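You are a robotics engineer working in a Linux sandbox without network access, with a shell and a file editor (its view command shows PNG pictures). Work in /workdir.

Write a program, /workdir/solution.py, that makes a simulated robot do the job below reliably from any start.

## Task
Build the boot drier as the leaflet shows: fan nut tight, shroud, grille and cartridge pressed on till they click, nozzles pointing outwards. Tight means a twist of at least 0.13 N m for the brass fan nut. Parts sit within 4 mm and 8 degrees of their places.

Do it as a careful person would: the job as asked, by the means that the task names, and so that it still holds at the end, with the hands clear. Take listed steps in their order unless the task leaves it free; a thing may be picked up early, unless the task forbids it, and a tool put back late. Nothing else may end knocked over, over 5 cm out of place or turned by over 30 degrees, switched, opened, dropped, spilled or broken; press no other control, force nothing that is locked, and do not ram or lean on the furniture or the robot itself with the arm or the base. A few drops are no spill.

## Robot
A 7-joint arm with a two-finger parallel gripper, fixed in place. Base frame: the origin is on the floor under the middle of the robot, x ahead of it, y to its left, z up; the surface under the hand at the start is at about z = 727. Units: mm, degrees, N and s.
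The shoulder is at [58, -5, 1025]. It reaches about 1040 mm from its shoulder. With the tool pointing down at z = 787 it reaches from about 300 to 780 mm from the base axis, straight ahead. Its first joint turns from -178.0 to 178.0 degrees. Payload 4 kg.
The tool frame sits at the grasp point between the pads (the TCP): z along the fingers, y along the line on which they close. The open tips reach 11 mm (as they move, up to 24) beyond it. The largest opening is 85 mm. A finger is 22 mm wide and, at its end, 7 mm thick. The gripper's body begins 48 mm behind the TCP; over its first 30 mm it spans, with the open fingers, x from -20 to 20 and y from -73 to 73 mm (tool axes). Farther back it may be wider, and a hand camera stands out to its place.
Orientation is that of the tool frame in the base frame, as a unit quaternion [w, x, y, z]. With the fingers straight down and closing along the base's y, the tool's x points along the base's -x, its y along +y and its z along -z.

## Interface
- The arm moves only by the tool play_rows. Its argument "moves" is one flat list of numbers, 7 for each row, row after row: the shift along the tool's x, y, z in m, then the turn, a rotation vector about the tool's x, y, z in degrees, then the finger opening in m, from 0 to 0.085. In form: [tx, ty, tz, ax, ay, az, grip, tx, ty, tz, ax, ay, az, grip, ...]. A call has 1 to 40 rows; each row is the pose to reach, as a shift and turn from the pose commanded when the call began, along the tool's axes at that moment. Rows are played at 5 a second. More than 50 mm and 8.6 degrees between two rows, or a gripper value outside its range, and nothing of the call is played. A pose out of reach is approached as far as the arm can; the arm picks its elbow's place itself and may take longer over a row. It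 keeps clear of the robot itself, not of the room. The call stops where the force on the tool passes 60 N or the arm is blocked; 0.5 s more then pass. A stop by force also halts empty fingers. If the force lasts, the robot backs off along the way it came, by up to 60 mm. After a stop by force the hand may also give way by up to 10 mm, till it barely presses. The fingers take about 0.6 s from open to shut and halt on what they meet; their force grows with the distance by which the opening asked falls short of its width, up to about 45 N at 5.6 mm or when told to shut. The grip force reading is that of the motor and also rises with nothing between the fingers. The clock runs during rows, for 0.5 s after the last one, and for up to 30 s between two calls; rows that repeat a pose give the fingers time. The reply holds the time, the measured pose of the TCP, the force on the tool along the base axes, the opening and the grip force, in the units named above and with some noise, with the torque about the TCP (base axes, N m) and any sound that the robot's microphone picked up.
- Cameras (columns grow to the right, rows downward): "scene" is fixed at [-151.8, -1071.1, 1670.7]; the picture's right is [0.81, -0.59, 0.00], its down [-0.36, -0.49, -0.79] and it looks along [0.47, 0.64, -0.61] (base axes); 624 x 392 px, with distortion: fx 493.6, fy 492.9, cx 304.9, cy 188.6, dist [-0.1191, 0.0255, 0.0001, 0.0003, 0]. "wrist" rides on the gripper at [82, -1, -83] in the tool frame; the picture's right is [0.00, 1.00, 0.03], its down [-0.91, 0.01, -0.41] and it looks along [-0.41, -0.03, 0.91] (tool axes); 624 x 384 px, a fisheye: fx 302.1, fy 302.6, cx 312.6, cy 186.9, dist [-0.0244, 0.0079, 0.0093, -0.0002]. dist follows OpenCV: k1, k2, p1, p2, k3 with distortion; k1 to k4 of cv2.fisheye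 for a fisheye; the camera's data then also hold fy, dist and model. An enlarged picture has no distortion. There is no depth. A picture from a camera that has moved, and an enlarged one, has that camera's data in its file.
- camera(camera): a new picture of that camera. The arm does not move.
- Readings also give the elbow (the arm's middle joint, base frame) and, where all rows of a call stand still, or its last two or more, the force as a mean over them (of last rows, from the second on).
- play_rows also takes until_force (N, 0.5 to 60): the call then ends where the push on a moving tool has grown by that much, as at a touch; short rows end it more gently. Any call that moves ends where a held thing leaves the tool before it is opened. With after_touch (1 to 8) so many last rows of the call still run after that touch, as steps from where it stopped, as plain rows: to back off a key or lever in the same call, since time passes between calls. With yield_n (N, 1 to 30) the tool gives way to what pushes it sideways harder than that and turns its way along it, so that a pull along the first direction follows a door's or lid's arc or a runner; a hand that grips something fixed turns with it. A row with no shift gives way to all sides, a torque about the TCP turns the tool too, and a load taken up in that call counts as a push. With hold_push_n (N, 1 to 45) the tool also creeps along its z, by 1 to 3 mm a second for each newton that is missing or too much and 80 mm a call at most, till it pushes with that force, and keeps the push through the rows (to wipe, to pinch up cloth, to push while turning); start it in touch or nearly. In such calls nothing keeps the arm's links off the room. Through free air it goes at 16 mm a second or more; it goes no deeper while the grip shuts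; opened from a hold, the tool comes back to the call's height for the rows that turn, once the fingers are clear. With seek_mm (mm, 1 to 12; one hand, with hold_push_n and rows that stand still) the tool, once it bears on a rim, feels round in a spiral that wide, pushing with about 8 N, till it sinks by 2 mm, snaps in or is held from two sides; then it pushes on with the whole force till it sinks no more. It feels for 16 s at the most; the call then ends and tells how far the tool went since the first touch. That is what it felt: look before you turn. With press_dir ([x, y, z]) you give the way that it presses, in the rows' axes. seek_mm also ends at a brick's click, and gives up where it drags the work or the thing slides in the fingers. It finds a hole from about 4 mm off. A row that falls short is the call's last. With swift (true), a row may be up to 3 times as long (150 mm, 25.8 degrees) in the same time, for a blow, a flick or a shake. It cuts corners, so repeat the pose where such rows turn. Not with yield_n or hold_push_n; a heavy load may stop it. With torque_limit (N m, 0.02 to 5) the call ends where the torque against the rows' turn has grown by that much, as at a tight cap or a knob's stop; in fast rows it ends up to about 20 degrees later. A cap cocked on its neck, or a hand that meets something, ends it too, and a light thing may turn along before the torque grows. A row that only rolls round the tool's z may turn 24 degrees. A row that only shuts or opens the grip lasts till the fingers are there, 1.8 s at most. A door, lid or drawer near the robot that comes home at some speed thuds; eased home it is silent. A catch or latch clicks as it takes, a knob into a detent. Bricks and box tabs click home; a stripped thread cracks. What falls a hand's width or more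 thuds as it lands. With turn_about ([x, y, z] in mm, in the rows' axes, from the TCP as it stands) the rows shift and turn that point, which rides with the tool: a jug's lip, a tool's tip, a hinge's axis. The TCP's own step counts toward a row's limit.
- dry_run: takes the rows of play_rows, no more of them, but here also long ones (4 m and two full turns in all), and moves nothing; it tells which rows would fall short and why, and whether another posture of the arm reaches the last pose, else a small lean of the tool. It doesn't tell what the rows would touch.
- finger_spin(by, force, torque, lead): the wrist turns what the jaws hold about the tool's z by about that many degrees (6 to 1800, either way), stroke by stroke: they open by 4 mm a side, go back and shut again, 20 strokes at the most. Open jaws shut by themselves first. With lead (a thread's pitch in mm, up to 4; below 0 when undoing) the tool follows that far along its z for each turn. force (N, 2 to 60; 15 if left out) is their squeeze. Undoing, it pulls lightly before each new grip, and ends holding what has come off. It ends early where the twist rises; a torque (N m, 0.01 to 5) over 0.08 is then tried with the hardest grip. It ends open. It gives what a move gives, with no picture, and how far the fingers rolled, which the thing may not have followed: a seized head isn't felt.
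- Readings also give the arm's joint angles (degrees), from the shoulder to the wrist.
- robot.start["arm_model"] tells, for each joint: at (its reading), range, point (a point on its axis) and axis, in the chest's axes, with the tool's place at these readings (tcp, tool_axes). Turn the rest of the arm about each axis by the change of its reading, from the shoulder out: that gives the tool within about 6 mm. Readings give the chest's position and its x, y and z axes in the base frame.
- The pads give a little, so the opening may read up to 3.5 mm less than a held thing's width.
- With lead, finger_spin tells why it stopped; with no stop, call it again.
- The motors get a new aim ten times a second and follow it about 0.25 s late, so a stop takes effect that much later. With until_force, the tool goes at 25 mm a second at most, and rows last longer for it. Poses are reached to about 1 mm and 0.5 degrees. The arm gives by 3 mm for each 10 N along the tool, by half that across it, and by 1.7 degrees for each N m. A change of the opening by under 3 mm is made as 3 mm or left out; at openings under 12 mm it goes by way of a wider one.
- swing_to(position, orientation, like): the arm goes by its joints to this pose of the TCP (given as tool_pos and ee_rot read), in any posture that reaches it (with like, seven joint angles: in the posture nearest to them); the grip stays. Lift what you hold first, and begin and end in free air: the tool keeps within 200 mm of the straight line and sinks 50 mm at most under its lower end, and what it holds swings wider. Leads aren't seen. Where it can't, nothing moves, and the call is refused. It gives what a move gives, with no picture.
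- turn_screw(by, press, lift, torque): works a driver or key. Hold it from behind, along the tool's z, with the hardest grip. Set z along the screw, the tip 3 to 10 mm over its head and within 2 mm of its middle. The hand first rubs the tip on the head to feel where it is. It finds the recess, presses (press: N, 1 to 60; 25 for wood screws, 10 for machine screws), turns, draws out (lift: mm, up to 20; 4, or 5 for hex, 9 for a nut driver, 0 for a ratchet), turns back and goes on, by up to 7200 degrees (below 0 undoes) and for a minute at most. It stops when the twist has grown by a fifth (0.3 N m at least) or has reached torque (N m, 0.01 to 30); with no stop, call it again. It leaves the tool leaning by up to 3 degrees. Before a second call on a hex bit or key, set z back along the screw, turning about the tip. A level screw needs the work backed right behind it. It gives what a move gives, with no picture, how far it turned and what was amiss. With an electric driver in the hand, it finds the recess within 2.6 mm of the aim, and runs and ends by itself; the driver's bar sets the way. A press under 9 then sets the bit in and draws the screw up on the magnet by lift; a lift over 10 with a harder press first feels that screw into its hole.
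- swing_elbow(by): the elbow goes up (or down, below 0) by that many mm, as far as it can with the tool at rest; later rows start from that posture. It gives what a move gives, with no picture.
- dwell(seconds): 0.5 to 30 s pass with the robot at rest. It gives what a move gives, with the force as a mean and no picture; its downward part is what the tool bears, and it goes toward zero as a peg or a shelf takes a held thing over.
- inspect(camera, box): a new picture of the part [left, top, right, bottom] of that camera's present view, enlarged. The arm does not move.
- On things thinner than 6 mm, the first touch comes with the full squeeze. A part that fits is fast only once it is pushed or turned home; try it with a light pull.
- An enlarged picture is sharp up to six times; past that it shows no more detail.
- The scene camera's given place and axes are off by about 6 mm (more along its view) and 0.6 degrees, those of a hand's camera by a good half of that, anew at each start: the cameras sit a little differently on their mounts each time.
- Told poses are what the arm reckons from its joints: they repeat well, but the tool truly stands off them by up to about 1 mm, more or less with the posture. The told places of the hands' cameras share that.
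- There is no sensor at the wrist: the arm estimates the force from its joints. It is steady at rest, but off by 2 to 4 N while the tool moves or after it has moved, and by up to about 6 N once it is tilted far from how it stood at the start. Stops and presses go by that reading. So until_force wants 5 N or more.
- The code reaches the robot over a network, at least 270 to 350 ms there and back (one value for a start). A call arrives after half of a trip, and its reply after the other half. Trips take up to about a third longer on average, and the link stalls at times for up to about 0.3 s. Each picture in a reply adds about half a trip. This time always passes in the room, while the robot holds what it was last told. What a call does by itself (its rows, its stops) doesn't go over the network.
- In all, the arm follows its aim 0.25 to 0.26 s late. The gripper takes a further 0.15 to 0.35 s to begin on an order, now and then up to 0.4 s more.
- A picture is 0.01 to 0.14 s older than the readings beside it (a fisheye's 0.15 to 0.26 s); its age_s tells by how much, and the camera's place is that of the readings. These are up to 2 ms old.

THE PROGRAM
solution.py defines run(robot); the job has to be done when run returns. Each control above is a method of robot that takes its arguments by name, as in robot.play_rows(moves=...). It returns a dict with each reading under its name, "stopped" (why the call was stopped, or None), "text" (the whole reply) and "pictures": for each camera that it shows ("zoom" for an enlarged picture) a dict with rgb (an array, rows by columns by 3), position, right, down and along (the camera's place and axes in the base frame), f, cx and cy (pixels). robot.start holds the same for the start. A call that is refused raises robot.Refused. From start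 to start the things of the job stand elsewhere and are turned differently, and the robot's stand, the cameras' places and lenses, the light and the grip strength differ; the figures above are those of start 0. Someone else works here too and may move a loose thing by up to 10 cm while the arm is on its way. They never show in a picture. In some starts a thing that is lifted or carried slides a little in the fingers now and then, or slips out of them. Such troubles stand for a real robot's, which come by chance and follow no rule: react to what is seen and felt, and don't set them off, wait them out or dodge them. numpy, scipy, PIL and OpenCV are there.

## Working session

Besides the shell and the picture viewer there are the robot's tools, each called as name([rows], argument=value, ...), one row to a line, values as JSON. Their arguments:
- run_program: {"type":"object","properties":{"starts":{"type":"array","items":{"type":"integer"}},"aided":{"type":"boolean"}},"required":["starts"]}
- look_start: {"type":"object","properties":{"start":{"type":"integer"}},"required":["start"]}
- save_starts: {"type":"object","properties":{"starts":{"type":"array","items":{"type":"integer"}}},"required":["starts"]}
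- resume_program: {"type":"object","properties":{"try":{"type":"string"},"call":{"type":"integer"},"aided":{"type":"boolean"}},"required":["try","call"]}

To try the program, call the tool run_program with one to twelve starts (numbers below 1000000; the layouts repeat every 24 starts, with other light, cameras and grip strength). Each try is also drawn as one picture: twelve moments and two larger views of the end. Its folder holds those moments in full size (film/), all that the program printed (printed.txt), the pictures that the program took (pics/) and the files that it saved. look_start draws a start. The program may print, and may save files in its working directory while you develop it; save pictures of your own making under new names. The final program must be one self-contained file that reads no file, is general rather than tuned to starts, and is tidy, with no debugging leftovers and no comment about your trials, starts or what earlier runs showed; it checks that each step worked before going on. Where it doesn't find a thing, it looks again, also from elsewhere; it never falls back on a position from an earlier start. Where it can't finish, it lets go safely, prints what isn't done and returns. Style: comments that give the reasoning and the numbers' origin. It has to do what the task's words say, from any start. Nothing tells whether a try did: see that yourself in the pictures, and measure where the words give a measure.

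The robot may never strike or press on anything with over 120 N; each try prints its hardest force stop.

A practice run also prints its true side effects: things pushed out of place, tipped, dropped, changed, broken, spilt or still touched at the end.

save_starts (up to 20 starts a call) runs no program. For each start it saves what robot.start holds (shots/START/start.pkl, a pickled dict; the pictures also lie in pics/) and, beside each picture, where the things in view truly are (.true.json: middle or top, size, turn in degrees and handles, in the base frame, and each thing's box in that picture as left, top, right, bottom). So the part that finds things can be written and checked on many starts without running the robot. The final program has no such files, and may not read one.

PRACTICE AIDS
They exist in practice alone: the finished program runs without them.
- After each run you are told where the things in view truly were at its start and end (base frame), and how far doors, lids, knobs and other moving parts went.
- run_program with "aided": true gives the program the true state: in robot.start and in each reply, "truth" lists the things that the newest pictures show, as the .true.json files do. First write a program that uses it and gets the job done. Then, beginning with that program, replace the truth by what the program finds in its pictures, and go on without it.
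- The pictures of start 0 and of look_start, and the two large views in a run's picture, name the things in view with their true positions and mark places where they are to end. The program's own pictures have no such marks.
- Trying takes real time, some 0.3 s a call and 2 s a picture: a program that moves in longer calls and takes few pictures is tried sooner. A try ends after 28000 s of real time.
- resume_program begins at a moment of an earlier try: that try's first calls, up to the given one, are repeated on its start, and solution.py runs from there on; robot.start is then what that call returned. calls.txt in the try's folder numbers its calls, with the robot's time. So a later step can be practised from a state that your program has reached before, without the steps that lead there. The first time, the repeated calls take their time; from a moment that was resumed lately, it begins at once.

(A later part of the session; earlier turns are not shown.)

```bash
cd /workdir && head -60 runs/028_start141/out.txt | cut -c1-200;  awk '$1>=490 && $1<=509' runs/028_start141/moves.txt | cut -c1-330
```

```text
#76 154s/365 update 15 base 0.82 mat 0.66 noz 0.64 car 0.51 gri 0.53 fil 0.44 rot 0.64 MISSING ['fan nut']
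#88 206s/404 update 3 base 0.82 mat 0.66 noz 0.64 car 0.51 fil 0.44 rot 0.64 MISSING ['fan nut']
#101 237s/430 update 3 base 0.82 mat 0.66 noz 0.64 fil 0.44 rot 0.64 MISSING ['fan nut']
#114 267s/455 update 3 base 0.82 mat 0.66 noz 0.64 rot 0.64 fil 0.38 MISSING ['fan nut']
#128 306s/490 update 3 base 0.82 mat 0.66 noz 0.64 rot 0.64 fil 0.38 MISSING ['fan nut']
#142 346s/521 update 3 base 0.82 mat 0.66 noz 0.64 rot 0.64 fil 0.38 MISSING ['fan nut']
#157 389s/557 update 3 base 0.82 mat 0.66 noz 0.64 rot 0.64 fil 0.38 MISSING ['fan nut']
#170 423s/584 update 3 base 0.82 mat 0.66 noz 0.65 noz 0.64 rot 0.64 nut 0.39 fil 0.52 MISSING []
#183 459s/609 update 3 base 0.82 mat 0.66 noz 0.65 noz 0.64 rot 0.64 MISSING ['fan nut']
#233 541s/675 update 15 base 0.82 mat 0.66 car 0.48 nut 0.59 MISSING []
#233 541s/676 plan fan rotor 1.87 48 7.15 7.4 70 70 base
#239 561s/690 001_pick v62 0.05 [-0.23 -2.54  0.  ] 0.04
Trouble: the fan rotor is not where it was seen
#253 594s/712 update 3 base 0.82 mat 0.66 car 0.48 nut 0.59 rot 0.60 MISSING []
#253 594s/712 plan fan rotor 1.85 48 2.04 0.1 70 70 base
#259 607s/721 002_pick v66 0.63 [-0.32 -0.08 -0.  ] 0.36
#268 628s/744 held 0.77 [ 0.56  0.27 -0.52] [ 0.08  1.35 -0.  ]
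#268 628s/744 003_seat v67 0.81 [-0.6  -0.1   0.01] [ 0.   -0.   -0.03]
#272 632s/750 held 0.77 [-0.19 -0.41 -0.25] [ 0.04  0.36 -0.  ]
#272 632s/750 004_seat v68 0.82 [0.32 0.21 0.05] [ 0.01 -0.   -0.01]
#274 639s/758 off [ 0.06 -0.48 -0.05] []
#279 646s/767 005_done v69 0.82 [-0.04  0.19 -0.  ] [-0. -0.  0.]
#279 646s/767 plan fan nut 1.96 21.5 7.5 7.39 44 44 base
#284 654s/773 006_pick v70 0.44 [-0.08  0.55  0.  ] 0.04
#292 670s/793 held 0.65 [-0.29  0.1   0.07] [0.03 0.41 0.  ]
#292 670s/793 007_seat v71 0.76 [-0.24 -0.09  0.01] [ 0.   -0.    0.04]
#296 677s/801 held 0.65 [ 0.05 -0.12  0.56] [0.03 0.5  0.  ]
#296 677s/801 008_seat v72 0.85 [-0.16 -0.16  0.01] [ 0.   -0.    0.01]
#298 681s/805 off [ 0.63  0.06 -2.53] []
#303 688s/814 009_done v73 0.59 [-0.81  0.13  0.  ] [-0. -0. -0.]
#309 709s/828 010_pick v74 0.78 [ 0.21  0.12 -0.01] 0.04
#351 813s/1017 twist 0.0
#356 821s/1031 twist 0.02
#421 986s/1311 twist 0.0
#426 994s/1324 twist 0.02
#435 1013s/1343 twist 0.16
#440 1021s/1356 twist 0.64
#440 1021s/1356 tight 2160 []
#442 1025s/1361 plan shroud 1.57 58 0.21 0.11 80 80 base
#447 1037s/1367 011_pick v75 0.74 [-0.34 -0.33 -0.01] 0.22
#455 1055s/1383 held 0.71 [-0.59 -0.11 -0.07] [ 0.18 -0.23 -0.  ]
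#455 1055s/1383 012_seat v76 0.67 [-0.07 -0.12  0.01] [-0.   -0.    0.01]
#459 1060s/1387 held 0.66 [-0.05  0.13  0.03] [-0.01 -0.13 -0.  ]
#459 1060s/1387 013_seat v77 0.69 [-0.    0.01  0.  ] [-0.   -0.   -0.09]
#463 1069s/1405 off [ 0.3   0.11 -0.56] ['snap']
#467 1076s/1411 014_done v78 0.71 [-0.33  0.23 -0.02] [-0. -0. -0.]
#467 1076s/1416 plan filter 2.81 14 4.14 22.43 36 24 base
#473 1094s/1426 015_pick v79 0.84 [-0.56 -0.37  0.01] 0.84
#481 1109s/1440 held 0.76 [-0.34 -0.11  0.38] [ 0.33  0.2  -0.13]
#481 1109s/1440 016_seat v80 0.7 [ 0.36  0.39 -0.02] [ 0.   -0.01  0.05]
#485 1114s/1446 held 0.78 [-0.03  0.23  0.13] [ 0.08  0.19 -0.03]
#485 1114s/1446 017_seat v81 0.7 [ 0.06 -0.13 -0.03] [ 0.   -0.01  0.04]
#487 1119s/1451 off [ 0.17  0.48 -0.21] []
#492 1126s/1460 018_done v82 0.68 [-0.09  0.46  0.  ] [-0. -0. -0.]
#492 1126s/1473 plan grille 9.52 58.12 25.24 56.81 80 80 mat
#497 1145s/1484 019_pick v83 0.77 [ 0.62  0.33 -0.01] 0.97
#507 1176s/1529 held 0.71 [-0.29 -0.47  1.68] [ 4.63 -1.83  1.96]
Trouble: the grille has slipped out of the fingers
#523 1223s/1576 update 3 base 0.82 mat 0.66 car 0.48 MISSING ['grille']
#523 1223s/1576 noplan grille
490 1124.4 play_rows {'until_force': 30} 11 [ -0.13   0.76 -54.57   0.     0.     0.    24.  ] -> [629.9, 70.6, 944.1] F [-1.2, -1.5, -1.9] T [0.2, -0.17, 0.29] 24.3 q [18. 43. -1. 65. 23. 77. 69.] {}
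491 1125.9 dwell {'seconds': 0.5}  -> [629.5, 70.3, 943.4] F [-1.2, -1.4, -1.8] T [0.21, -0.15, 0.26] 24.3 q [18. 44. -1. 65. 23. 77. 69.] {}
493 1139.1 play_rows {} 1 [ 0.  0.  0.  0.  0.  0. 80.] -> [629.6, 70.4, 943.5] F [-1.2, -1.4, -1.9] T [0.23, -0.18, 0.25] 80.0 q [18. 44. -1. 65. 23. 77. 69.] {}
494 1140.9 swing_to   -> [639.9, -19.2, 974.2] F [-1.3, -0.8, -1.7] T [0.05, -0.17, 0.28] 80.0 q [ 9. 40. -1. 66. 24. 77. 78.] {}
495 1143.8 swing_to   -> [742.9, -316.3, 821.9] F [-0.8, -1.5, -2.3] T [0.15, 0.0, 0.33] 80.0 q [-18.  63.  -2.  48.  26.  56. 115.] {}
496 1145.2 dwell {'seconds': 0.5}  -> [742.8, -315.9, 822.1] F [-0.8, -1.5, -2.3] T [0.12, -0.02, 0.35] 80.0 q [-17.  63.  -2.  49.  26.  56. 115.] {}
498 1147.1 play_rows {} 1 [ 0.27 -0.2   2.72 -0.8  -0.17 -0.52 80.  ] -> [743.9, -316.8, 820.9] F [-0.5, -1.6, -1.0] T [0.2, 0.1, 0.31] 80.0 q [-18.  62.  -2.  50.  26.  54. 115.] {}
499 1150.2 play_rows {'until_force': 10} 11 [ 0.   -0.   52.25  0.    0.    0.   80.  ] -> [750.8, -337.9, 771.6] F [-1.0, -0.7, -1.5] T [0.17, 0.06, 0.43] 80.0 q [-19.  68.  -2.  46.  27.  52. 115.] {}
500 1152.2 play_rows {} 1 [0. 0. 0. 0. 0. 0. 0.] -> [751.0, -337.5, 772.5] F [-1.0, -0.8, -1.4] T [0.16, 0.07, 0.44] 58.3 q [-19.  68.  -2.  46.  27.  52. 115.] {}
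501 1155.4 play_rows {'until_force': 30} 12 [-23.62   0.4  -49.72   0.     0.     0.     0.  ] -> [751.5, -337.0, 827.7] F [-1.0, -1.1, -2.7] T [0.12, -0.03, 0.22] 58.3 q [-19.  64.  -3.  44.  26.  57. 118.] {}
502 1162.1 swing_to   -> [685.0, -180.5, 903.6] F [-0.6, -1.1, -1.3] T [0.04, 0.09, 0.19] 58.3 q [ 2. 54.  8. 57. 27. 72. 36.] {}
503 1167.3 swing_to   -> [572.3, -75.0, 1003.4] F [-0.8, -1.3, -1.9] T [0.0, 0.14, 0.33] 57.2 q [ 22.  42.  17.  69.  30.  87. -45.] {}
504 1172.6 swing_to   -> [435.6, -16.0, 1101.2] F [0.0, -1.4, -2.1] T [-0.05, 0.15, 0.21] 57.2 q [  44.   32.   27.   82.   32.  103. -128.] {}
505 1175.1 swing_to   -> [488.6, 132.9, 840.1] F [-1.1, -0.7, -1.0] T [-0.15, 0.08, 0.57] 57.2 q [  45.   66.   18.   63.   19.   97. -145.] {}
506 1176.4 dwell {'seconds': 0.5}  -> [488.7, 132.8, 840.6] F [-1.2, -0.6, -1.0] T [-0.17, 0.07, 0.55] 57.2 q [  45.   66.   18.   63.   19.   97. -145.] {}
508 1186.7 swing_to   -> [430.6, 117.6, 960.4] F [0.0, -0.5, -2.0] T [-0.15, 0.24, 0.2] 57.2 q [  50.   49.   20.   76.   21.  101. -144.] {}
509 1189.4 swing_to   -> [411.8, 79.1, 924.8] F [-1.3, -1.3, -1.2] T [-0.19, 0.12, 0.25] 4.8 q [  46.   39.   21.   92.   15.   83. -129.] {'stopped': 'the held thing left the tool; the commanded pose is now the measured one', 'heard': 'thud'}
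```

```bash
cd /workdir && awk '$1>=848 && $1<=853' runs/028_start140/moves.txt | cut -c1-330; echo; grep -H -B1 "left the tool" runs/02[3-8]*/moves.txt | grep -v '^--' | sed -e 's/runs\///; s/\/moves.txt//; s/ F \[.*\] \([0-9.]*\) q / \1 /; s/the held thing left the tool; the commanded pose is now the measured one/LEFT/' | cut -c1-220; tail -4 runs/028_start146/moves.txt | cut -c1-250
```

```text
848 1825.3 play_rows {} 1 [0. 0. 0. 0. 0. 0. 0.] -> [415.3, -503.6, 787.0] F [0.9, 0.5, -0.1] T [-0.05, 0.12, 0.19] 32.0 q [-40.  64.   1.  55.  29.  74.  60.] {}
849 1828.3 play_rows {'until_force': 30} 11 [-27.86  -0.74 -46.71   0.     0.     0.     0.  ] -> [415.3, -503.3, 841.0] F [-0.9, -2.3, 0.1] T [0.37, -0.13, 0.07] 32.0 q [-40.  60.   1.  54.  29.  79.  63.] {}
850 1832.4 swing_to   -> [357.4, -421.9, 1022.2] F [-1.8, -1.2, 1.3] T [0.23, -0.37, 0.09] 0.0 q [-38.  36.   1.  68.  28.  88.  65.] {'stopped': 'the held thing left the tool; the commanded pose is now the measured one', 'heard': 'thud'}
851 1834.0 play_rows {} 1 [ 0.  0.  0.  0.  0.  0. 85.] -> [357.6, -421.7, 1016.8] F [-0.7, -0.7, 1.4] T [0.19, -0.26, 0.02] 85.1 q [-38.  36.   1.  69.  28.  88.  65.] {'heard': 'thud'}
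852 1836.8 swing_to   -> [321.0, -392.5, 1011.3] F [-0.9, 0.7, -1.6] T [-0.06, -0.13, 0.29] 85.1 q [-47.  18.   1.  94.  14.  61.  34.] {}
853 1839.4 swing_to   -> [283.1, -355.1, 1023.4] F [2.4, 0.6, -1.0] T [-0.12, 0.14, -0.02] 85.1 q [-51.  -1.   7. 119.   1.  34.   3.] {}

024_start108-305 718.2 swing_to   -> [414.7, 35.9, 878.2] 14.1 [  4.  25.  -1. 110.  -0.  53.  -3.] {}
024_start108:306 719.9 swing_to   -> [424.6, 34.0, 880.0] 0.0 [  4.  26.  -0. 108.  -1.  54.   1.] {'stopped': 'LEFT'}
024_start108-329 772.1 swing_to   -> [419.8, 34.4, 876.8] 14.1 [  5.  26.  -1. 109.   1.  54.   4.] {}
024_start108:330 773.9 swing_to   -> [433.8, 31.8, 879.1] 0.0 [  5.  26.  -1. 107.   1.  54.  10.] {'stopped': 'LEFT'}
024_start108-818 1816.2 swing_to   -> [488.5, 256.1, 1070.8] 33.8 [  30.   25.    1.   69.   -3.   84. -119.] {}
024_start108:819 1819.4 swing_to   -> [541.0, 196.5, 1064.2] 0.0 [ 22.  28.   1.  66.  -1.  85. -79.] {'stopped': 'LEFT', 'heard': 'thud'}
024_start114-740 1554.0 play_rows {'until_force': 30} 11 [ -0.22  -0.07 -54.98   0.     0.     0.     0.  ] -> [671.8, 321.1, 872.2] 32.0 [27. 64. -1. 30.  1. 86.  2.] {}
024_start114:741 1556.5 swing_to   -> [677.8, -2.4, 999.3] 0.0 [ 1. 46.  2. 46. -1. 88.  5.] {'stopped': 'LEFT', 'heard': 'thud'}
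027_start121-488 1146.5 play_rows {} 1 [0. 0. 0. 0. 0. 0. 0.] -> [535.6, 153.4, 773.2] 0.0 [  4.  44. -21. 102.  30.  32. 150.] {}
027_start121:489 1147.7 play_rows {} 1 [-0.94 -0.25 -1.61  0.1   0.05  0.14  0.  ] -> [535.4, 153.5, 773.2] 0.0 [  4.  44. -21. 102.  30.  32. 150.] {'stopped': 'stopped in row 1: LEFT'}
027_start121-816 1851.2 play_rows {} 1 [0. 0. 0. 0. 0. 0. 0.] -> [387.2, -307.8, 776.5] 32.3 [-27.  44.   2. 103.  32.  43.  53.] {}
027_start121:817 1853.1 play_rows {'until_force': 30} 11 [-21.35  -0.49 -50.2    0.     0.     0.     0.  ] -> [388.2, -308.6, 806.2] 20.9 [-27.  41.   1. 102.  30.  47.  55.] {'stopped': 'stopped in row 7: LEFT'}
027_start121-840 1905.5 play_rows {'until_force': 30} 11 [-21.44  -0.99 -50.17   0.     0.     0.     0.  ] -> [383.8, -307.2, 831.3] 32.3 [-28.  38.   1. 102.  29.  50.  58.] {}
027_start121:841 1907.9 swing_to   -> [430.1, -235.6, 915.8] 0.0 [-18.  31.  -0.  95.  24.  66.  55.] {'stopped': 'LEFT'}
027_start121-903 2051.9 play_rows {} 1 [0. 0. 0. 0. 0. 0. 0.] -> [675.7, -367.1, 788.3] 31.9 [ -25.   57.   18.   70.  -36.   37. -141.] {}
027_start121:904 2054.2 play_rows {'until_force': 30} 11 [-20.85   0.11 -50.74   0.     0.     0.     0.  ] -> [676.0, -366.1, 829.7] 0.0 [ -24.   54.   20.   69.  -34.   42. -143.] {'stopped': 'stopped in row 9: LEFT'}
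027_start129-509 1141.2 play_rows {'until_force': 30} 11 [ -0.05  -0.21 -54.7    0.     0.     0.     0.  ] -> [437.3, 213.7, 815.0] 58.0 [ 28.  35.  -1. 107.   1.  38.  11.] {}
027_start129:510 1143.0 swing_to   -> [497.1, 172.6, 826.3] 19.2 [21. 37. -0. 99. -0. 45.  8.] {'stopped': 'LEFT'}
027_start129-603 1328.4 play_rows {'until_force': 30} 11 [ -0.08   0.1  -54.32   0.     0.     0.     0.  ] -> [661.7, 211.7, 903.5] 32.0 [  20.   52.    1.   51.   -1.   77. -109.] {}
027_start129:604 1330.5 swing_to   -> [667.7, 174.1, 909.4] 0.0 [ 16.  51.  -0.  52.   1.  77. -99.] {'stopped': 'LEFT'}
027_start131-444 1023.9 play_rows {'hold_push_n': 36, 'press_dir': [0.0, 0.0, 1.0]} 5 [-1.6  -0.63  0.    0.    0.    0.   48.  ] -> [652.7, -30.9, 880.7] 47.2 [-3. 46.  1. 69. -1. 64. 22.] {}
027_start131:445 1026.7 play_rows {'hold_push_n': 45, 'press_dir': [0.0, 0.0, 1.0]} 5 [-1.6  -0.63  0.    0.    0.    0.   48.  ] -> [648.8, -15.7, 866.8] 50.4 [-2. 46.  0. 70. -2. 63. 22.] {'stopped': 'stopped in row 5:
027_start131-512 1166.4 play_rows {'hold_push_n': 45, 'press_dir': [0.0, -0.0, 1.0]} 5 [-1.52 -0.59  0.    0.    0.    0.   41.  ] -> [652.7, -35.1, 897.0] 41.3 [-4. 45. -2. 68.  2. 66. 20.] {'heard': 'snap'}
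027_start131:513 1168.9 play_rows {'hold_push_n': 3, 'press_dir': [0.0, -0.0, 1.0]} 12 [ 7.08  2.75  0.    0.    0.    0.   41.  ] -> [653.8, -36.0, 898.2] 41.9 [-4. 46. -2. 65.  1. 69. 21.] {'stopped': 'stopped in row 9
027_start133-423 934.6 play_rows {'hold_push_n': 27, 'press_dir': [-0.2756, 0.0, 0.9613]} 5 [-1.64  0.69 -0.47  0.    0.    0.   41.  ] -> [780.2, -147.9, 905.3] 34.0 [ -9.  54.  -0.  48.   9.  61. -29.] {'heard': 'snap'
027_start133:424 936.9 play_rows {'hold_push_n': 3, 'press_dir': [-0.2756, 0.0, 0.9613]} 12 [ 4.38 -1.83  1.26  0.    0.    0.   41.  ] -> [778.9, -147.5, 905.7] 41.6 [ -9.  56.  -0.  45.   8.  65. -28.] {'stopped': 'sto
027_start133-702 1539.2 swing_to   -> [486.8, -227.7, 894.4] 32.0 [-28.  32.   0.  92.  -0.  56.   3.] {}
027_start133:703 1542.4 play_rows {'until_force': 6} 26 [  0.   0. 126.   0.   0.   0.   0.] -> [486.5, -227.9, 835.2] 0.0 [-28.  37.   0.  96.  -0.  47.   4.] {'stopped': 'stopped in row 13: LEFT'}
027_start133-906 1962.5 play_rows {} 1 [0. 0. 0. 0. 0. 0. 0.] -> [820.3, -49.8, 959.1] 32.0 [ -0.  48.  -1.  56.  14.  49. -27.] {}
027_start133:907 1965.5 play_rows {'until_force': 10} 12 [ 27.65   0.3  -48.43   0.     0.     0.     0.  ] -> [819.8, -49.5, 1014.7] 0.0 [ -0.  46.  -2.  50.  13.  57. -25.] {'stopped': 'stopped in row 12: LEFT'}
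028_start140-324 722.0 play_rows {} 1 [0. 0. 0. 0. 0. 0. 0.] -> [754.7, -388.2, 775.6] 57.6 [-26.  76.   1.  24.   8.  66.  -4.] {}
028_start140:325 724.4 play_rows {'until_force': 30} 11 [ 13.76   7.51 -52.31   0.     0.     0.     0.  ] -> [754.2, -387.8, 817.9] 40.0 [-26.  74.   1.  21.   8.  71.  -3.] {'stopped': 'stopped in row 9: LEFT'}
028_start140-849 1828.3 play_rows {'until_force': 30} 11 [-27.86  -0.74 -46.71   0.     0.     0.     0.  ] -> [415.3, -503.3, 841.0] 32.0 [-40.  60.   1.  54.  29.  79.  63.] {}
028_start140:850 1832.4 swing_to   -> [357.4, -421.9, 1022.2] 0.0 [-38.  36.   1.  68.  28.  88.  65.] {'stopped': 'LEFT', 'heard': 'thud'}
028_start141-508 1186.7 swing_to   -> [430.6, 117.6, 960.4] 57.2 [  50.   49.   20.   76.   21.  101. -144.] {}
028_start141:509 1189.4 swing_to   -> [411.8, 79.1, 924.8] 4.8 [  46.   39.   21.   92.   15.   83. -129.] {'stopped': 'LEFT', 'heard': 'thud'}
028_start144-380 882.3 play_rows {} 1 [ 0.  0.  0.  0.  0.  0. 41.] -> [630.6, -203.7, 898.6] 39.9 [-20.  47.  -0.  62.   0.  71. -31.] {}
028_start144:381 883.5 play_rows {'until_force': 30} 14 [ -0.03   0.05 -65.84   0.     0.     0.    41.  ] -> [629.3, -203.6, 907.2] 39.5 [-20.  47.  -0.  61.   0.  72. -30.] {'stopped': 'stopped in row 3: LEFT'}
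028_start144-415 951.8 play_rows {} 5 [ 0.72 -1.25  6.11  0.    0.    0.   41.  ] -> [627.7, -204.0, 898.4] 42.9 [-21.  46.  -2.  65.   2.  68. 119.] {}
028_start144:416 953.6 play_rows {'hold_push_n': 3, 'press_dir': [0.0, 0.0, 1.0]} 12 [-4.47  7.83 -0.    0.    0.    0.   41.  ] -> [628.5, -204.4, 900.4] 41.0 [-21.  47.  -2.  62.   2.  71. 119.] {'stopped': 'stopped in
028_start157-340 788.6 swing_to   -> [563.3, -317.1, 852.5] 25.9 [-33.  46.  -2.  74.   1.  57. 118.] {}
028_start157:341 790.3 swing_to   -> [549.2, -257.4, 856.6] 0.0 [-28.  41.  -1.  83.   0.  53. 124.] {'stopped': 'LEFT'}
028_start157-375 892.2 swing_to   -> [547.3, -164.5, 861.2] 25.9 [-26.  29.   2. 121. -90.  16.  90.] {}
028_start157:376 894.5 swing_to   -> [530.1, -194.6, 846.5] 0.0 [-36.  32.   2. 119. -82.  25. 110.] {'stopped': 'LEFT'}
866 1939.3 dwell {'seconds': 0.5}  -> [472.5, -274.4, 1182.2] F [-1.5, -0.3, 0.6] T [-0.09, -0.01, -0.06] 85.2 q [-56.  25.   2.  63. -41.  99.  31.] {}
868 1948.2 swing_to   -> [479.6, -83.9, 1128.9] F [-1.4, -2.3, 1.4] T [0.15, -0.07, 0.03] 85.2 q [-45.  24. -31.  68. -10.  97.  92.] {}
869 1952.3 swing_to   -> [470.9, 52.1, 1133.2] F [-1.2, -0.1, -1.2] T [-0.11, -0.16, 0.08] 85.2 q [-32.  24. -64.  73.  22.  95. 153.] {}
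870 1954.2 swing_to   -> [530.5, 58.6, 1013.4] F [-0.8, 0.1, 1.5] T [-0.07, -0.05, 0.11] 85.2 q [-25.  34. -55.  80.  28.  80. 149.] {}
```

```bash
cd /workdir && cat src/f_planning.py
```

```text
# ---------------------------------------------------------------------------
# Planning: where the hand has room, how it can hold a part, and its way there.
# A cost of 1 is a slight drawback, such as a hand that leans by 60 degrees.
# ---------------------------------------------------------------------------

HOVER = 55.0  # the hand goes straight over this last stretch; that is more than any part is sunk or overlapped
AMPLE = 25.0  # room beyond this is all the same
STROKE = 90  # a turn of the nut that keeps the camera off the leaflet and the last joint off its ends
MOVE, EASY, HOPELESS = 1.0, 4.5, 24.0  # costs of taking a part at all, and of its whole way
# Where a way may pass near each of its ends: so far higher, nearer to the robot and to its left.
DETOURS = [(30, 0, 0), (70, 0, 0), (130, 0, 0), (120, 60, 0), (200, 40, 0), (200, 130, 0), (280, 90, 0), (280, 220, 0), (50, 120, 0),
           *((rise, inward, side * aside) for rise, inward, aside in ((30, 0, 90), (130, 30, 130), (260, 90, 130)) for side in (1, -1))]
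FOREARM_SHAPE = Shape([cylinder(100, -50, FOREARM + 50)], 15)

# Where the pads can hold a part: a frame midway between them whose y is the way they close, the width there,
# how far the tips may go past that point (most first; less lets the hand lean more), and a cost.
Grip = collections.namedtuple('Grip', 'frame width depths cost')


def grips(frame, width, depths, cost=0.0):
    """A grip, and the same with the hand the other way round."""
    return [Grip(frame @ turn(z=yaw), width, depths, cost) for yaw in (0, 180)]


def by_ends(kind):
    return grips(shift(z=kind.height / 2) @ turn(x=90), kind.height, (6, 0), 1.5)


GRIPS = {
    ROTOR: [Grip(shift(z=21), 18, (5, 2), 0), Grip(shift(z=9), 48, (5, 2, -1), 0.3)],
    NUT: [Grip(shift(z=6.5), 21.5, (4, 1, -2), 0), *by_ends(NUT)],
    SHROUD: [Grip(shift(z=54), 58, (12, 6), 0), Grip(shift(z=34), 58, (8, 3), 1), *grips(shift(0, 27.7, 60), 3, (6,), 3),
             *by_ends(SHROUD)],
    FILTER: [Grip(shift(z=17), 14, (4, 1, -2), 0), Grip(shift(z=5), 50.7, (3, 0), 1)],
    CARTRIDGE: [Grip(shift(z=24), 26, (10, 7, 4, 2), 0), *by_ends(CARTRIDGE)],
    GRILLE: [Grip(shift(z=13), 58, (5, 2, -1, -3), 0)],
    DISH: [*(Grip(shift(x, 0, 9), 58, (5.5, 3, 0, -3), abs(x) / 40) for x in (0, -24, 24)),
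           *grips(shift(40.5, 0, 11) @ turn(z=90), 3, (5, 2), 1.5)],
    LONG: [Grip(shift(z=100), 32, (12, 8, 4), 0), Grip(shift(z=70), 32, (8, 4), 1), Grip(shift(z=34), 32, (8, 4), 2)],
    SHORT: [Grip(shift(z=56), 32, (12, 8, 4), 0), Grip(shift(z=34), 32, (8, 4), 1), *by_ends(SHORT)],
    # With the camera over the snout, the snout hides the hole that the nozzle is to go in.
    NOZZLE: [*(Grip(place @ turn(z=yaw), 34, (14, 9, 4), cost + yaw / 120)
               for place, cost in ((shift(3, 0, 54.5), 0), (shift(28, 0, 72), 0.7)) for yaw in (0, 180)),
             *(grip for y in (-6, 6) for z in (27, 31, 34) for grip in grips(shift(0, y, z) @ turn(z=90), 32, (6, 2, -1), 0.5)),
             *(grip for z in (30, 48) for grip in grips(SNOUT @ shift(z=z) @ turn(z=90), 25, (9, 5), 2))],
}

# The hand at a grip: the part's pose, the tool's, the joints, the opening with which it comes or leaves
# empty, the pose from or to which it does so, and the pose over it with the part lifted.
Stance = collections.namedtuple('Stance', 'cost part tool joints opening aside above')
Hold = collections.namedtuple('Hold', 'cost tool width')  # with the tool's pose in the part's frame
Plan = collections.namedtuple('Plan', 'cost part hold pick seat place')  # one move, with the cost of those to follow


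def between_pads(kind, hold, width):
    """The y, in the tool frame, of a part's points that lie well within the pads."""
    x, y, z = apply(inverse(hold), kind.shape.skin).T
    return y[(np.abs(x) < 10) & (np.abs(z - finger_reach(width) + 20) < 18.5)]


def tightness(kind, hold, width):
    """A cost for a hand that comes close to the part elsewhere than with its pads."""
    skin = apply(inverse(hold), kind.shape.skin)
    if hand(round(width + 5)).shape.distance(skin).min() < 1.5:
        return np.inf
    return 2 * ramp(hand(round(width + 12)).shape.distance(skin).min(), 5.5, 1.5)


@functools.lru_cache(None)
def holds(kind):
    """Each grip at each depth and lean at which the pads lie on the part's widest stretch."""
    found = []
    for grip, lean in itertools.product(GRIPS[kind], np.arange(-180, 180, 7.5)):
        for depth in grip.depths:
            tool = grip.frame @ turn(y=180 + lean) @ shift(z=depth - finger_reach(grip.width))
            y = between_pads(kind, tool, grip.width)
            if grip.width < 6 or all(np.any(np.abs(side * y - grip.width / 2) < 0.7) for side in (1, -1)):
                found.append(Hold(grip.cost + (grip.depths[0] - depth) / 8 + tightness(kind, tool, grip.width), tool, grip.width))
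    return [hold for hold in found if hold.cost < np.inf]


@functools.lru_cache(None)
def skewed_holds(kind):
    """Holds with the pads askew, so that they pinch the part by two edges. That will do to fetch it."""
    found = []
    for hold, skew in itertools.product(holds(kind)[::1 + len(holds(kind)) // 500], (-24, -12, 12, 24)):
        tool = hold.tool @ turn_about(pinch(hold.width), (skew, 0, 0))
        y = np.r_[0, between_pads(kind, tool, hold.width)]
        tool, width = tool @ shift(y=(y.max() + y.min()) / 2), np.ptp(y)
        if 0.95 * hold.width < width < min(hold.width + 10, 72):
            found.append(Hold(hold.cost + 2 + abs(skew) / 8 + tightness(kind, tool, width), tool, width))
    return [hold for hold in found if hold.cost < np.inf]


def alike(kind, where):
    """The poses that the kind's symmetry makes the same. Those of a round part include the ones with y level."""
    if kind.folds == ROUND and abs(where[2, 2]) < 0.995:
        where = where @ turn(z=np.degrees(np.arctan2(where[2, 1], where[2, 0])))
    return [where @ turn(z=angle) for angle in np.arange(0, 360, 360 / (kind.folds or 24))]


def lean_of(tool):
    return angle_between(tool[..., :3, 2], -UP)


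class Seat:
    """A place for a part: its poses on a thing, or on the part in another seat, and how deep it goes in or on."""

    def __init__(self, kind, under, offsets, depth=0.0):
        self.kind, self.under, self.depth, self.part = kind, under, depth, None
        # Less than this short of home, a part is past the rim. But the cartridge sits tight from its first millimetre on.
        self.entered = depth + 1.5 if kind is CARTRIDGE else max(depth - 2.5, 2.5)
        self.offsets = np.reshape([same for offset in offsets for same in alike(kind, offset)], (-1, 4, 4))

    @property
    def support(self):
        return self.under.part if isinstance(self.under, Seat) else self.under

    @property
    def goals(self):
        return self.support.pose @ self.offsets

    @property
    def upward(self):
        return self.support.pose[:3, 2]

    @property
    def place(self):
        """Where its part is going to be, even if the seat under it is empty yet."""
        return (self.support.pose if self.support else self.under.place) @ self.offsets[0]

    def nearest(self, where):
        return min(self.goals, key=lambda goal: sum(gap(goal, where)))

    def fill(self, part):
        """Notes that a part is built in. Of its like poses it gets the first goal's, from which the seats on it count."""
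        self.part, part.built_in = part, True
        part.pose = min(alike(self.kind, part.pose), key=lambda where: gap(where, self.goals[0])[1])

    def empty(self):
        self.part.built_in, self.part = False, None

    def holds(self, where):
        """Whether a part is in this seat, with a margin to the task's 4 mm and 8 degrees. One that clicks may stand proud yet."""
        goal = self.nearest(where)
        x, y, z = (inverse(goal) @ where)[:3, 3]
        proud = self.entered + 1 if self.kind in CLICKING else 3.5
        return np.hypot(x, y) < 3.5 and -10 < z < proud and difference(self.kind, goal, where)[1] < 7


def leaflet(base):
    """The seats in the leaflet's order. Within a step the far sockets come first, so that nothing is reached over."""
    sockets = sorted(SOCKETS, key=lambda socket: -length((base.pose @ socket)[:2, 3]))
    longs = [Seat(LONG, base, [socket @ shift(z=SOCKET_TOP - SPIGOT)], SPIGOT) for socket in sockets]
    shorts = [Seat(SHORT, seat, [shift(z=LONG.height - SPIGOT)], SPIGOT) for seat in longs if seat.offsets[0, 0, 3] < 0]
    nozzles = []
    for seat in longs:
        top = next((short for short in shorts if short.under is seat), seat)
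        nozzles.append(Seat(NOZZLE, top, [shift(z=top.kind.height - SPIGOT) @ turn(z=0 if top is seat else 180)], SPIGOT))
    return [Seat(ROTOR, base, [SHAFT @ shift(z=59)], 37),
            Seat(NUT, base, [SHAFT @ shift(z=85 + THREAD)], 11 - THREAD),
            Seat(SHROUD, base, [SHAFT @ shift(z=DECK)], 7),
            Seat(FILTER, base, [SHAFT @ shift(z=DECK + LEDGE)], SHROUD.height - LEDGE),
            Seat(GRILLE, base, [SHAFT @ shift(z=DECK + SHROUD.height - 6)], 6),
            Seat(CARTRIDGE, base, [WELL @ shift(z=54)], 10),
            *(Seat(DISH, base, [socket @ shift(z=DECK)], SOCKET_TOP - DECK) for socket in sockets),
            *longs, *shorts, *nozzles]


def cheapest_way(guesses, price, bound, patience):
    """The cost and the nodes of the cheapest way from node 0 to node 1; no nodes if it costs more than the bound.

    `guesses` maps each leg, a rising pair of nodes, to the least that it can cost. Its true price takes long to
    work out, so that is asked only for the way that looks best. With each `patience` of prices asked, the legs
    that are still unknown are taken to cost 1 more.
    """
    number = {leg: n for n, leg in enumerate(guesses)}
    ends, costs = np.array(list(guesses), int).reshape(-1, 2).T, np.array(list(guesses.values()), float)
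    unknown, size = np.ones(len(costs), bool), ends.max(initial=1) + 1
    while True:
        graph = sparse.csr_matrix((costs + unknown * np.sum(~unknown) / patience, ends), (size, size))
        totals, onward = csgraph.dijkstra(graph, False, 1, True, limit=bound)
        if totals[0] > bound:
            return np.inf, []
        way = [0]
        while way[-1] != 1:
            way.append(onward[way[-1]])
        legs = [number[min(leg), max(leg)] for leg in itertools.pairwise(way)]
        # The two end legs fail most often.
        leg = next((leg for leg in (legs[0], *legs[::-1]) if unknown[leg]), None)
        if leg is None:
            return totals[0], way
        costs[leg], unknown[leg] = price(*ends[:, leg]), False


class Obstacles:
    """All that the arm has to keep clear of, but for some things, and with some more."""

    def __init__(self, scene, *but, more=()):
        points = np.vstack([thing.skin for thing in (*scene.things(*but), *more)])
        self.scene, self.points, self.stances = scene, points[scene.height(points) > 1], {}

    def room(self, shape, where):
        """The least distance of a shape from the table, the mat and the known things."""
        p = apply(inverse(where), self.points)
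        p = p[np.all((p > shape.bounds[0] - AMPLE) & (p < shape.bounds[1] + AMPLE), 1)]
        return min(shape.distance(p).min(initial=AMPLE), self.scene.height(apply(where, shape.corners)).min())

    def intrusion(self, shape, where):
        """A cost for coming near strangers. Their map errs on the safe side, so this forbids nothing."""
        return (max(AMPLE - self.scene.from_strangers(apply(where, shape.skin)).min(), 0) / 15) ** 2

    def crowding(self, shape, where, least):
        room = self.room(shape, where)
        return np.inf if room < least else 3 * ramp(room, least + 12, least) ** 2 + self.intrusion(shape, where)

    def forearm_crowding(self, joints):
        tool, elbow = forward(joints)
        wrist = apply(tool, -HAND_LENGTH * UP)
        return self.crowding(FOREARM_SHAPE, shift(*elbow) @ turn(*aligning(UP, wrist - elbow)), 10)

    def stance(self, kind, where, hold, upward):
        """How the hand can stand at a hold on a part that comes or leaves along `upward`, or None."""
        def room_if_open(shape, T):
            return min(self.room(shape, T), shape.distance(apply(inverse(T) @ where, kind.shape.skin)).min())

        tool, width, shut = where @ hold.tool, hold.width, hand(round(hold.width))
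        if self.room(shut.tips, tool) < 1.5:
            return None
        # The fingers open only so far that they have as much room outside as inside.
        play = max(itertools.takewhile(lambda play: room_if_open(hand(min(round(width + 3.5 * play), 96)).tips, tool) > 1,
                                       (2, 3, 5, 8, 11)), default=0)
        if not play:
            return None
        opening, above, best = min(round(width + 2 * play), 85), shift(*upward * HOVER) @ tool, None
        cost = 3 / play + self.slant(tool) + self.crowding(hand(opening).bulk, tool, 4)
        if cost == np.inf or any(self.room(shut.shape, blend(tool, above, share)) < 1.5 for share in (0.3, 0.6, 1)):
            return None
        # Better not to lift what lies under something else, nor to do again what has failed.
        cost += 3 * (self.room(kind.shape, shift(*upward * 0.8 * HOVER) @ where) < -1)
        cost += 2 * sum(np.all(np.less(gap(tool, failure), (12, 20))) for failure in self.scene.failures)
        for way in (-tool[:3, 2], unit(upward - tool[:3, 1] * (upward @ tool[:3, 1]))):
            aside = shift(*way * HOVER) @ tool
            if best or any(room_if_open(hand(opening).shape, blend(tool, aside, share)) < 1.5 for share in (0.15, 0.3, 0.6, 1)):
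                continue
            ends = postures(aside), postures(above)
            for joints in sorted(postures(tool), key=awkwardness) if all(map(len, ends)) else ():
                steps = np.array([joints, *(rows[np.argmin(length(rows - joints))] for rows in ends)])
                total = cost + awkwardness(steps).max()
                if np.abs(steps - joints).max() < 2 * BENT and (not best or total < best.cost):
                    total += self.forearm_crowding(joints)
                    if total < (best.cost if best else np.inf):
                        best = Stance(total, where, tool, joints, opening, aside, above)
        return best

    @staticmethod
    def slant(tools):
        """A cost for a hand that leans, for one finger being lower than the other, and for a camera too low to see much."""
        cost = (lean_of(tools) / 60) ** 2 + 4 * tools[..., 2, 1] ** 2 + 3 * ramp(tools[..., 2, 0], -0.4, -0.9) ** 2
        return np.where(lean_of(tools) < 82, cost, np.inf)

    def least_cost(self, tools):
        """What stances at these poses of the tool cost at least. No stance has more play than that of 0.3."""
        wrists = tools[..., :3, 3] - HAND_LENGTH * tools[..., :3, 2]
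        lowest = tools[..., 2, 3] + np.min(tools[..., 2, :3] @ HAND_HULL.T, -1)
        possible = (length(wrists - SHOULDER) < UPPER_ARM + FOREARM - 4) & (lowest > self.scene.level - MAT_HEIGHT)
        return np.where(possible, self.slant(tools) + 0.3, np.inf)

    def best_stance(self, kind, poses, hold, upward):
        """The cheapest stance at one of these poses of a part, or None."""
        key, tools = (np.asarray(poses).tobytes(), hold.tool.tobytes()), np.asarray(poses) @ hold.tool
        if key not in self.stances:
            best, costs = None, self.least_cost(tools)
            costs += [awkwardness(postures(tool)).min(initial=np.inf) if cost < np.inf else 0 for tool, cost in zip(tools, costs)]
            for i in np.argsort(costs):
                if costs[i] < (best.cost - 0.1 if best else np.inf):
                    stance = self.stance(kind, poses[i], hold, upward)
                    best = stance if stance and (not best or stance.cost < best.cost) else best
            self.stances[key] = best
        return self.stances[key]

    def plan(self, part, seat, rests=(), bound=HOPELESS, held=None, more_holds=()):
        """The first move on the cheapest way of a part to a seat, with new grips at these rests where that pays, or None.

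        With no seat the way ends at a handy rest. `held` is the hold that the hand has on the part already.
        """
        def stance(place, hold):
            return self.best_stance(part.kind, places[place].goals, choice[hold - len(places)], places[place].upward if place else UP)

        def price(place, hold):
            if hold < len(places) or held and not place:
                return guesses[place, hold]
            return stance(place, hold).cost + halves[hold - len(places)] if stance(place, hold) else np.inf

        # The nodes are the places, then the holds; a move is two legs.
        places, choice = [Seat(part.kind, part, [np.eye(4)]), seat, *rests], [*filter(None, [held]), *holds(part.kind), *more_holds]
        tools, halves = np.array([hold.tool for hold in choice]), np.array([hold.cost + MOVE for hold in choice]) / 2
        guesses = {(0, len(places)): MOVE / 2} if held else {}
        for i, place in enumerate(places):
            if place and (i or not held):
                costs = self.least_cost(place.goals[:, None] @ tools).min(0) + halves
                guesses.update({(i, len(places) + k): costs[k] for k in np.flatnonzero(costs < bound)})
            if i > 1 and not seat:
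                guesses[1, i] = self.remoteness(place.goals[0] @ shift(*part.kind.shape.middle))
        cost, way = cheapest_way(guesses, price, bound, 250)
        if not way:
            return None
        pick = None if held else stance(0, way[1])
        return Plan(cost, part, choice[way[1] - len(places)], pick, places[way[2]], stance(way[2], way[1]))

    def remoteness(self, where):
        """A cost for a place being close to the base, or far from the 560 mm at which the arm has most choice."""
        return 0.1 + ((length(where[:2, 3]) - 560) / 140) ** 2 + 3 * ramp(self.scene.base.distance(where[:3, 3]), 130, 30) ** 2

    def stroke(self, seat, width):
        """The stance from which the hand has most room for a clockwise stroke on the nut, or None."""
        arcs = []
        for lean in (0, 10, -10, 20, -20, 30, -30):
            # The tips stay 3.5 mm over the rotor's hub, and the nut comes down between the pads.
            hold = Hold(0, shift(z=3.5 - THREAD) @ turn(y=180 + lean) @ shift(z=-finger_reach(width)), width)
            ring = [self.best_stance(NUT, [goal], hold, seat.upward) for goal in seat.goals[::-1]]
            arcs += [(ring * 2)[i:i + len(ring) * STROKE // 360 + 1] for i in range(len(ring))]
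        arcs = [arc for arc in arcs if all(arc) and np.abs(np.diff([stance.joints for stance in arc], axis=0)).max() < 2 * BENT]
        return min(arcs, key=lambda arc: max(stance.cost for stance in arc))[0] if arcs else None

    def spots(self, part, spare=()):
        """Three roomy and handy points of the mat, the best first, clear also of some things that are to come."""
        grid = np.array(list(itertools.product(range(-390, 391, 30), range(-120, 121, 30), [0])))
        points = apply(self.scene.mat.pose, grid)
        taken = np.vstack([self.points, *(thing.skin for thing in spare)])
        room = spatial.cKDTree(taken[self.scene.height(taken) < LONG.height + AMPLE, :2]).query(points[:, :2])[0]
        costs = ([self.remoteness(shift(*point)) for point in points] + length(points - part.middle) / 500
                 - np.minimum(room, 110) / 25 + 100 * (room < part.kind.shape.radius + 8))
        spots = []
        for i in np.argsort(costs):
            if len(spots) < 3 and all(length(grid[i] - spot) > 80 for spot in spots):
                spots.append(grid[i])
        return spots

    def rests(self, part, spare=()):
        """Seats where a part can be set down meanwhile, upright or on its side, clear of some things that are to come."""
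        scene, kind, spare = self.scene, part.kind, [*spare, *self.scene.lost]
        faces = [turn(z=yaw) @ side for yaw in range(0, 360, 30) for side in ([turn(x=90), turn(x=-90)] if kind is NOZZLE else [turn(y=90)])]
        if kind in PEGS:  # these stand firmly only in a rack
            seats = [Seat(kind, scene.mat, [hole @ turn(z=yaw)], 18) for hole in RACK_HOLES for yaw in range(0, 360 // kind.folds, 90)]
        else:
            seats, faces = [], [turn(z=yaw) for yaw in range(0, 180, 30 if kind.folds else 180)] + faces
        for spot, face in itertools.product(self.spots(part, spare), faces):
            offset = shift(*spot) @ face @ shift(*-kind.shape.middle)
            seats.append(Seat(kind, scene.mat, [shift(z=-apply(offset, kind.shape.corners)[:, 2].min()) @ offset]))
        things = Obstacles(scene, part, more=spare)
        return [seat for seat in seats
                if all(things.room(kind.shape, shift(z=seat.depth + height) @ seat.place) > 4 for height in (5, 25, 45))]

    def leg_cost(self, start, end, shapes):
        """A cost for swinging from one posture to another with these (shape, pose in the tool frame) pairs."""
        path = joint_path(start, end, 1.5)
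        cost = 0.5 + np.sum(length(np.diff([forward(joints)[0][:3, 3] for joints in path], axis=0))) / 1000 + len(path) / 200
        # A part may have been moved since it was seen, so the way should lead over the tallest, too;
        # but what is carried should not have far to fall.
        lofty = LONG.height + 10 if len(shapes) == 1 else SHROUD.height
        for joints in sorted(path, key=lambda joints: np.sum(joints) % 1):  # out of order, a clash shows sooner
            tool = forward(joints)[0]
            for shape, offset in shapes:
                room = self.room(shape, tool @ offset)
                low = ramp(apply(tool @ offset, shape.corners)[:, 2].min() - self.scene.level, lofty, lofty - 60)
                cost += (np.inf if room < 1 else 0) + 3 * ramp(room, AMPLE, 0) ** 3 + 0.2 * low + self.intrusion(shape, tool @ offset) / 3
            cost += self.forearm_crowding(joints)
            if cost == np.inf:
                break
        return cost

    def route(self, start, goal, shapes, refused):
        """Stops of (pose, joints) on a clear way from one such stop to another, or none. Refused legs are left out."""
        stops = [start, goal]
        for (tool, joints), (rise, inward, aside) in itertools.product((start, goal), DETOURS):
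            outward = unit(tool[:3, 3] * (1, 1, 0))
            stop = shift(*rise * UP - inward * outward + aside * np.cross(UP, outward)) @ tool
            near = nearest_posture(stop, joints)
            if near is not None and near[1] > -10 and self.leg_cost(near, near, shapes) < np.inf:
                stops.append((stop, near))
        guesses = {(i, k): 0.5 + gap(a[0], b[0])[0] / 1000 + np.abs(a[1] - b[1]).max() / 600
                   for (i, a), (k, b) in itertools.combinations(enumerate(stops), 2)
                   if i or not any(np.allclose(b[1], joints, atol=3) for joints in refused)}
        _, way = cheapest_way(guesses, lambda i, k: self.leg_cost(stops[i][1], stops[k][1], shapes), 200, 6)
        return [stops[i] for i in way[1:]]


def cheapest(scene, parts, planner, bound=HOPELESS):
    """The best of the plans that planner(obstacles, part, bound) makes for some parts."""
    best = None
    for part in parts:
        best = planner(Obstacles(scene, part), part, best.cost - 0.2 if best else bound) or best
    return best


def clear_away(scene, parts, spare=(), depth=2):
    """A move that takes one of these parts to a handy place, or else a part that is in the way of that; or None."""
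    def fetch(obstacles, part, bound):
        return obstacles.plan(part, None, Obstacles(scene, part).rests(part, spare), bound, more_holds=more_holds(part.kind))

    # As a last resort, ducts and nozzles are taken out again.
    loose, pegs = [part for part in scene.parts if not part.built_in], [part for part in scene.parts if part.kind in PEGS]
    for movable, more_holds in itertools.product((loose, loose + pegs), (lambda kind: (), skewed_holds)):
        plan = cheapest(scene, parts, fetch) if movable is loose else None
        for part in parts if depth else ():
            wish = None if plan else fetch(Obstacles(scene, *movable), part, HOPELESS)
            if wish:
                hands = [Thing(hand(wish.pick.opening), tool) for tool in (wish.pick.tool, wish.pick.aside, wish.pick.above)]
                in_the_way = {scene.topmost(other) for other in movable if min(h.distance(other.skin).min() for h in hands) < 6}
                plan = clear_away(scene, in_the_way - {part}, [*spare, *hands], depth - 1)
        if plan:
            return plan
    return None


def next_move(scene, seats):
    """The move that does most towards filling the first of these empty seats, or None."""
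    def direct(obstacles, part, bound):
        return obstacles.plan(part, seat, (), bound)

    def roundabout(obstacles, part, bound):
        return obstacles.plan(part, seat, obstacles.rests(part), bound)

    seat, loose = seats[0], [part for part in scene.parts if not part.built_in]
    # What has fallen on the base goes first, whatever it is.
    strays = list(filter(scene.on_base, loose))
    plan = clear_away(scene, [part for part in strays if part.kind is not seat.kind])
    # Before the ducts stand, what they would cut off from the hand is fetched from behind them.
    for part in [part for part in loose if part.kind in PEGS and seat.kind is LONG]:
        coming = [Thing(later.kind, later.place) for later in seats if PEGS.index(later.kind) <= PEGS.index(part.kind)]
        if not (plan or part.fetched or Obstacles(scene, *loose, more=coming).plan(part, Seat(part.kind, part, [np.eye(4)]), (), EASY + 1)):
            plan, part.fetched = clear_away(scene, [part], coming), True
    if plan:
        return plan
    parts = [part for part in strays if part.kind is seat.kind] or scene.loose(seat.kind)
    return cheapest(scene, parts, direct, EASY) or cheapest(scene, parts, roundabout) or clear_away(scene, parts)
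```

```bash
cd /workdir && diff -r src old/src028 && echo same; sed -n 1,60p runs/028_start150/out.txt | cut -c1-170
```

```text
same
#76 150s/315 update 15 base 0.84 mat 0.66 noz 0.65 noz 0.64 car 0.45 rot 0.63 MISSING ['fan nut']
#88 206s/364 update 3 base 0.84 mat 0.66 noz 0.65 noz 0.64 car 0.64 rot 0.63 MISSING ['fan nut']
#102 238s/390 update 3 base 0.84 mat 0.66 noz 0.65 noz 0.64 car 0.64 rot 0.63 MISSING ['fan nut']
#114 265s/414 update 3 base 0.84 mat 0.66 noz 0.65 noz 0.64 car 0.64 rot 0.63 MISSING ['fan nut']
#129 303s/444 update 3 base 0.84 mat 0.66 noz 0.65 noz 0.64 car 0.64 rot 0.63 MISSING ['fan nut']
#144 339s/473 update 3 base 0.84 mat 0.66 noz 0.65 noz 0.64 car 0.64 rot 0.63 MISSING ['fan nut']
#157 372s/499 update 3 base 0.84 mat 0.66 noz 0.65 noz 0.64 car 0.64 rot 0.63 nut 0.42 MISSING []
#157 372s/500 plan fan rotor 1.85 48 0.64 0.09 70 70 base
#163 387s/510 001_pick v41 0.84 [-0.16 -0.17  0.  ] 0.07
#171 403s/529 held 0.75 [-0.84  0.1  -0.26] [-0.07  0.04 -0.  ]
#171 403s/529 002_seat v42 0.81 [-0.07 -0.04  0.04] [ 0.   -0.   -0.03]
#175 407s/535 held 0.74 [ 0.08  0.1  -0.22] [-0.06  0.05  0.  ]
#175 407s/535 003_seat v43 0.82 [ 0.02 -0.08  0.06] [-0.   -0.    0.01]
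#177 413s/545 off [-0.22  0.07 -0.2 ] []
#182 420s/555 004_done v44 0.73 [-0.09  0.04 -0.  ] [-0. -0.  0.]
#182 420s/555 plan fan nut 2.02 21.5 26.57 29.91 44 44 base
#187 430s/561 005_pick v45 0.02 [-0.56  1.55  0.  ] 0.2
Trouble: the fan nut is not where it was seen
#200 457s/582 update 3 base 0.84 mat 0.66 noz 0.65 noz 0.64 car 0.64 MISSING ['fan nut']
#200 457s/582 noplan fan nut
#215 491s/608 update 3 base 0.84 mat 0.66 noz 0.65 noz 0.64 car 0.64 MISSING ['fan nut']
#227 522s/632 update 3 base 0.84 mat 0.66 noz 0.65 noz 0.64 car 0.64 MISSING ['fan nut']
#239 554s/656 update 3 base 0.84 mat 0.66 noz 0.65 noz 0.64 car 0.64 MISSING ['fan nut']
#253 588s/681 update 3 base 0.84 mat 0.66 noz 0.65 noz 0.64 car 0.64 MISSING ['fan nut']
#266 620s/704 update 3 base 0.84 mat 0.66 noz 0.65 noz 0.64 car 0.64 nut 0.41 MISSING []
#266 620s/724 plan fan nut 18.86 21.5 38.14 37.47 44 44 mat
#273 662s/750 006_pick v64 0.03 [-3.98  1.26  0.  ] 0.42
Trouble: the fan nut is not where it was seen
#286 694s/773 update 3 base 0.84 mat 0.66 noz 0.65 noz 0.64 car 0.64 MISSING ['fan nut']
#286 694s/773 noplan fan nut
#301 728s/799 update 3 base 0.84 mat 0.66 noz 0.65 noz 0.64 car 0.64 MISSING ['fan nut']
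#313 759s/820 update 3 base 0.84 mat 0.66 noz 0.65 noz 0.64 car 0.64 MISSING ['fan nut']
#326 792s/845 update 3 base 0.84 mat 0.66 noz 0.65 noz 0.64 car 0.64 nut 0.40 MISSING []
#339 824s/870 update 3 base 0.84 mat 0.66 noz 0.65 noz 0.64 car 0.64 MISSING ['fan nut']
#352 857s/894 update 3 base 0.84 mat 0.66 noz 0.65 noz 0.64 car 0.64 MISSING ['fan nut']
#365 889s/919 update 3 base 0.84 mat 0.66 noz 0.65 noz 0.64 car 0.64 nut 0.40 MISSING []
#365 889s/919 plan fan nut 2.01 21.5 26.17 29.91 44 44 base
#371 902s/928 007_pick v86 0.02 [-1.46  0.03  0.  ] 0.0
Trouble: the fan nut is not where it was seen
#384 929s/950 update 3 base 0.84 mat 0.66 noz 0.65 noz 0.64 car 0.64 nut 0.45 MISSING []
#384 929s/965 plan fan nut 13.17 21.5 31.43 30.0 44 44 mat
#390 963s/985 008_pick v90 0.07 [-0.49 -1.64  0.  ] 0.34
Trouble: the fan nut is not where it was seen
#403 994s/1010 update 3 base 0.84 mat 0.66 noz 0.65 noz 0.64 car 0.64 MISSING ['fan nut']
#403 994s/1010 noplan fan nut
#418 1028s/1035 update 3 base 0.84 mat 0.66 noz 0.65 noz 0.64 car 0.64 nut 0.38 MISSING []
#432 1062s/1062 update 3 base 0.84 mat 0.66 noz 0.65 noz 0.64 car 0.64 MISSING ['fan nut']
#445 1094s/1085 update 3 base 0.84 mat 0.66 noz 0.65 noz 0.64 car 0.64 nut 0.42 MISSING []
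#458 1126s/1109 update 3 base 0.84 mat 0.66 noz 0.65 noz 0.64 car 0.64 MISSING ['fan nut']
#469 1154s/1131 update 3 base 0.84 mat 0.66 noz 0.65 noz 0.64 car 0.64 MISSING ['fan nut']
#483 1190s/1163 update 3 base 0.84 mat 0.66 noz 0.65 noz 0.64 car 0.64 MISSING ['fan nut']
#497 1223s/1191 update 3 base 0.84 mat 0.66 noz 0.65 noz 0.64 car 0.64 MISSING ['fan nut']
#510 1257s/1218 update 3 base 0.84 mat 0.66 noz 0.65 noz 0.64 car 0.64 MISSING ['fan nut']
#561 1341s/1289 update 15 base 0.84 mat 0.66 sho 0.64 car 0.47 MISSING ['fan nut']
#574 1378s/1317 update 3 base 0.84 mat 0.66 sho 0.64 car 0.47 MISSING ['fan nut']
#574 1378s/1317 noplan fan nut
Trouble: no fan nut was found that the hand can take
#574 1378s/1317 noplan fan nut
#621 1449s/1371 update 15 base 0.84 mat 0.66 noz 0.64 car 0.41 nut 0.58 MISSING []
#621 1449s/1375 plan fan nut 21.69 12.5 36.78 14.94 34 34 mat
```

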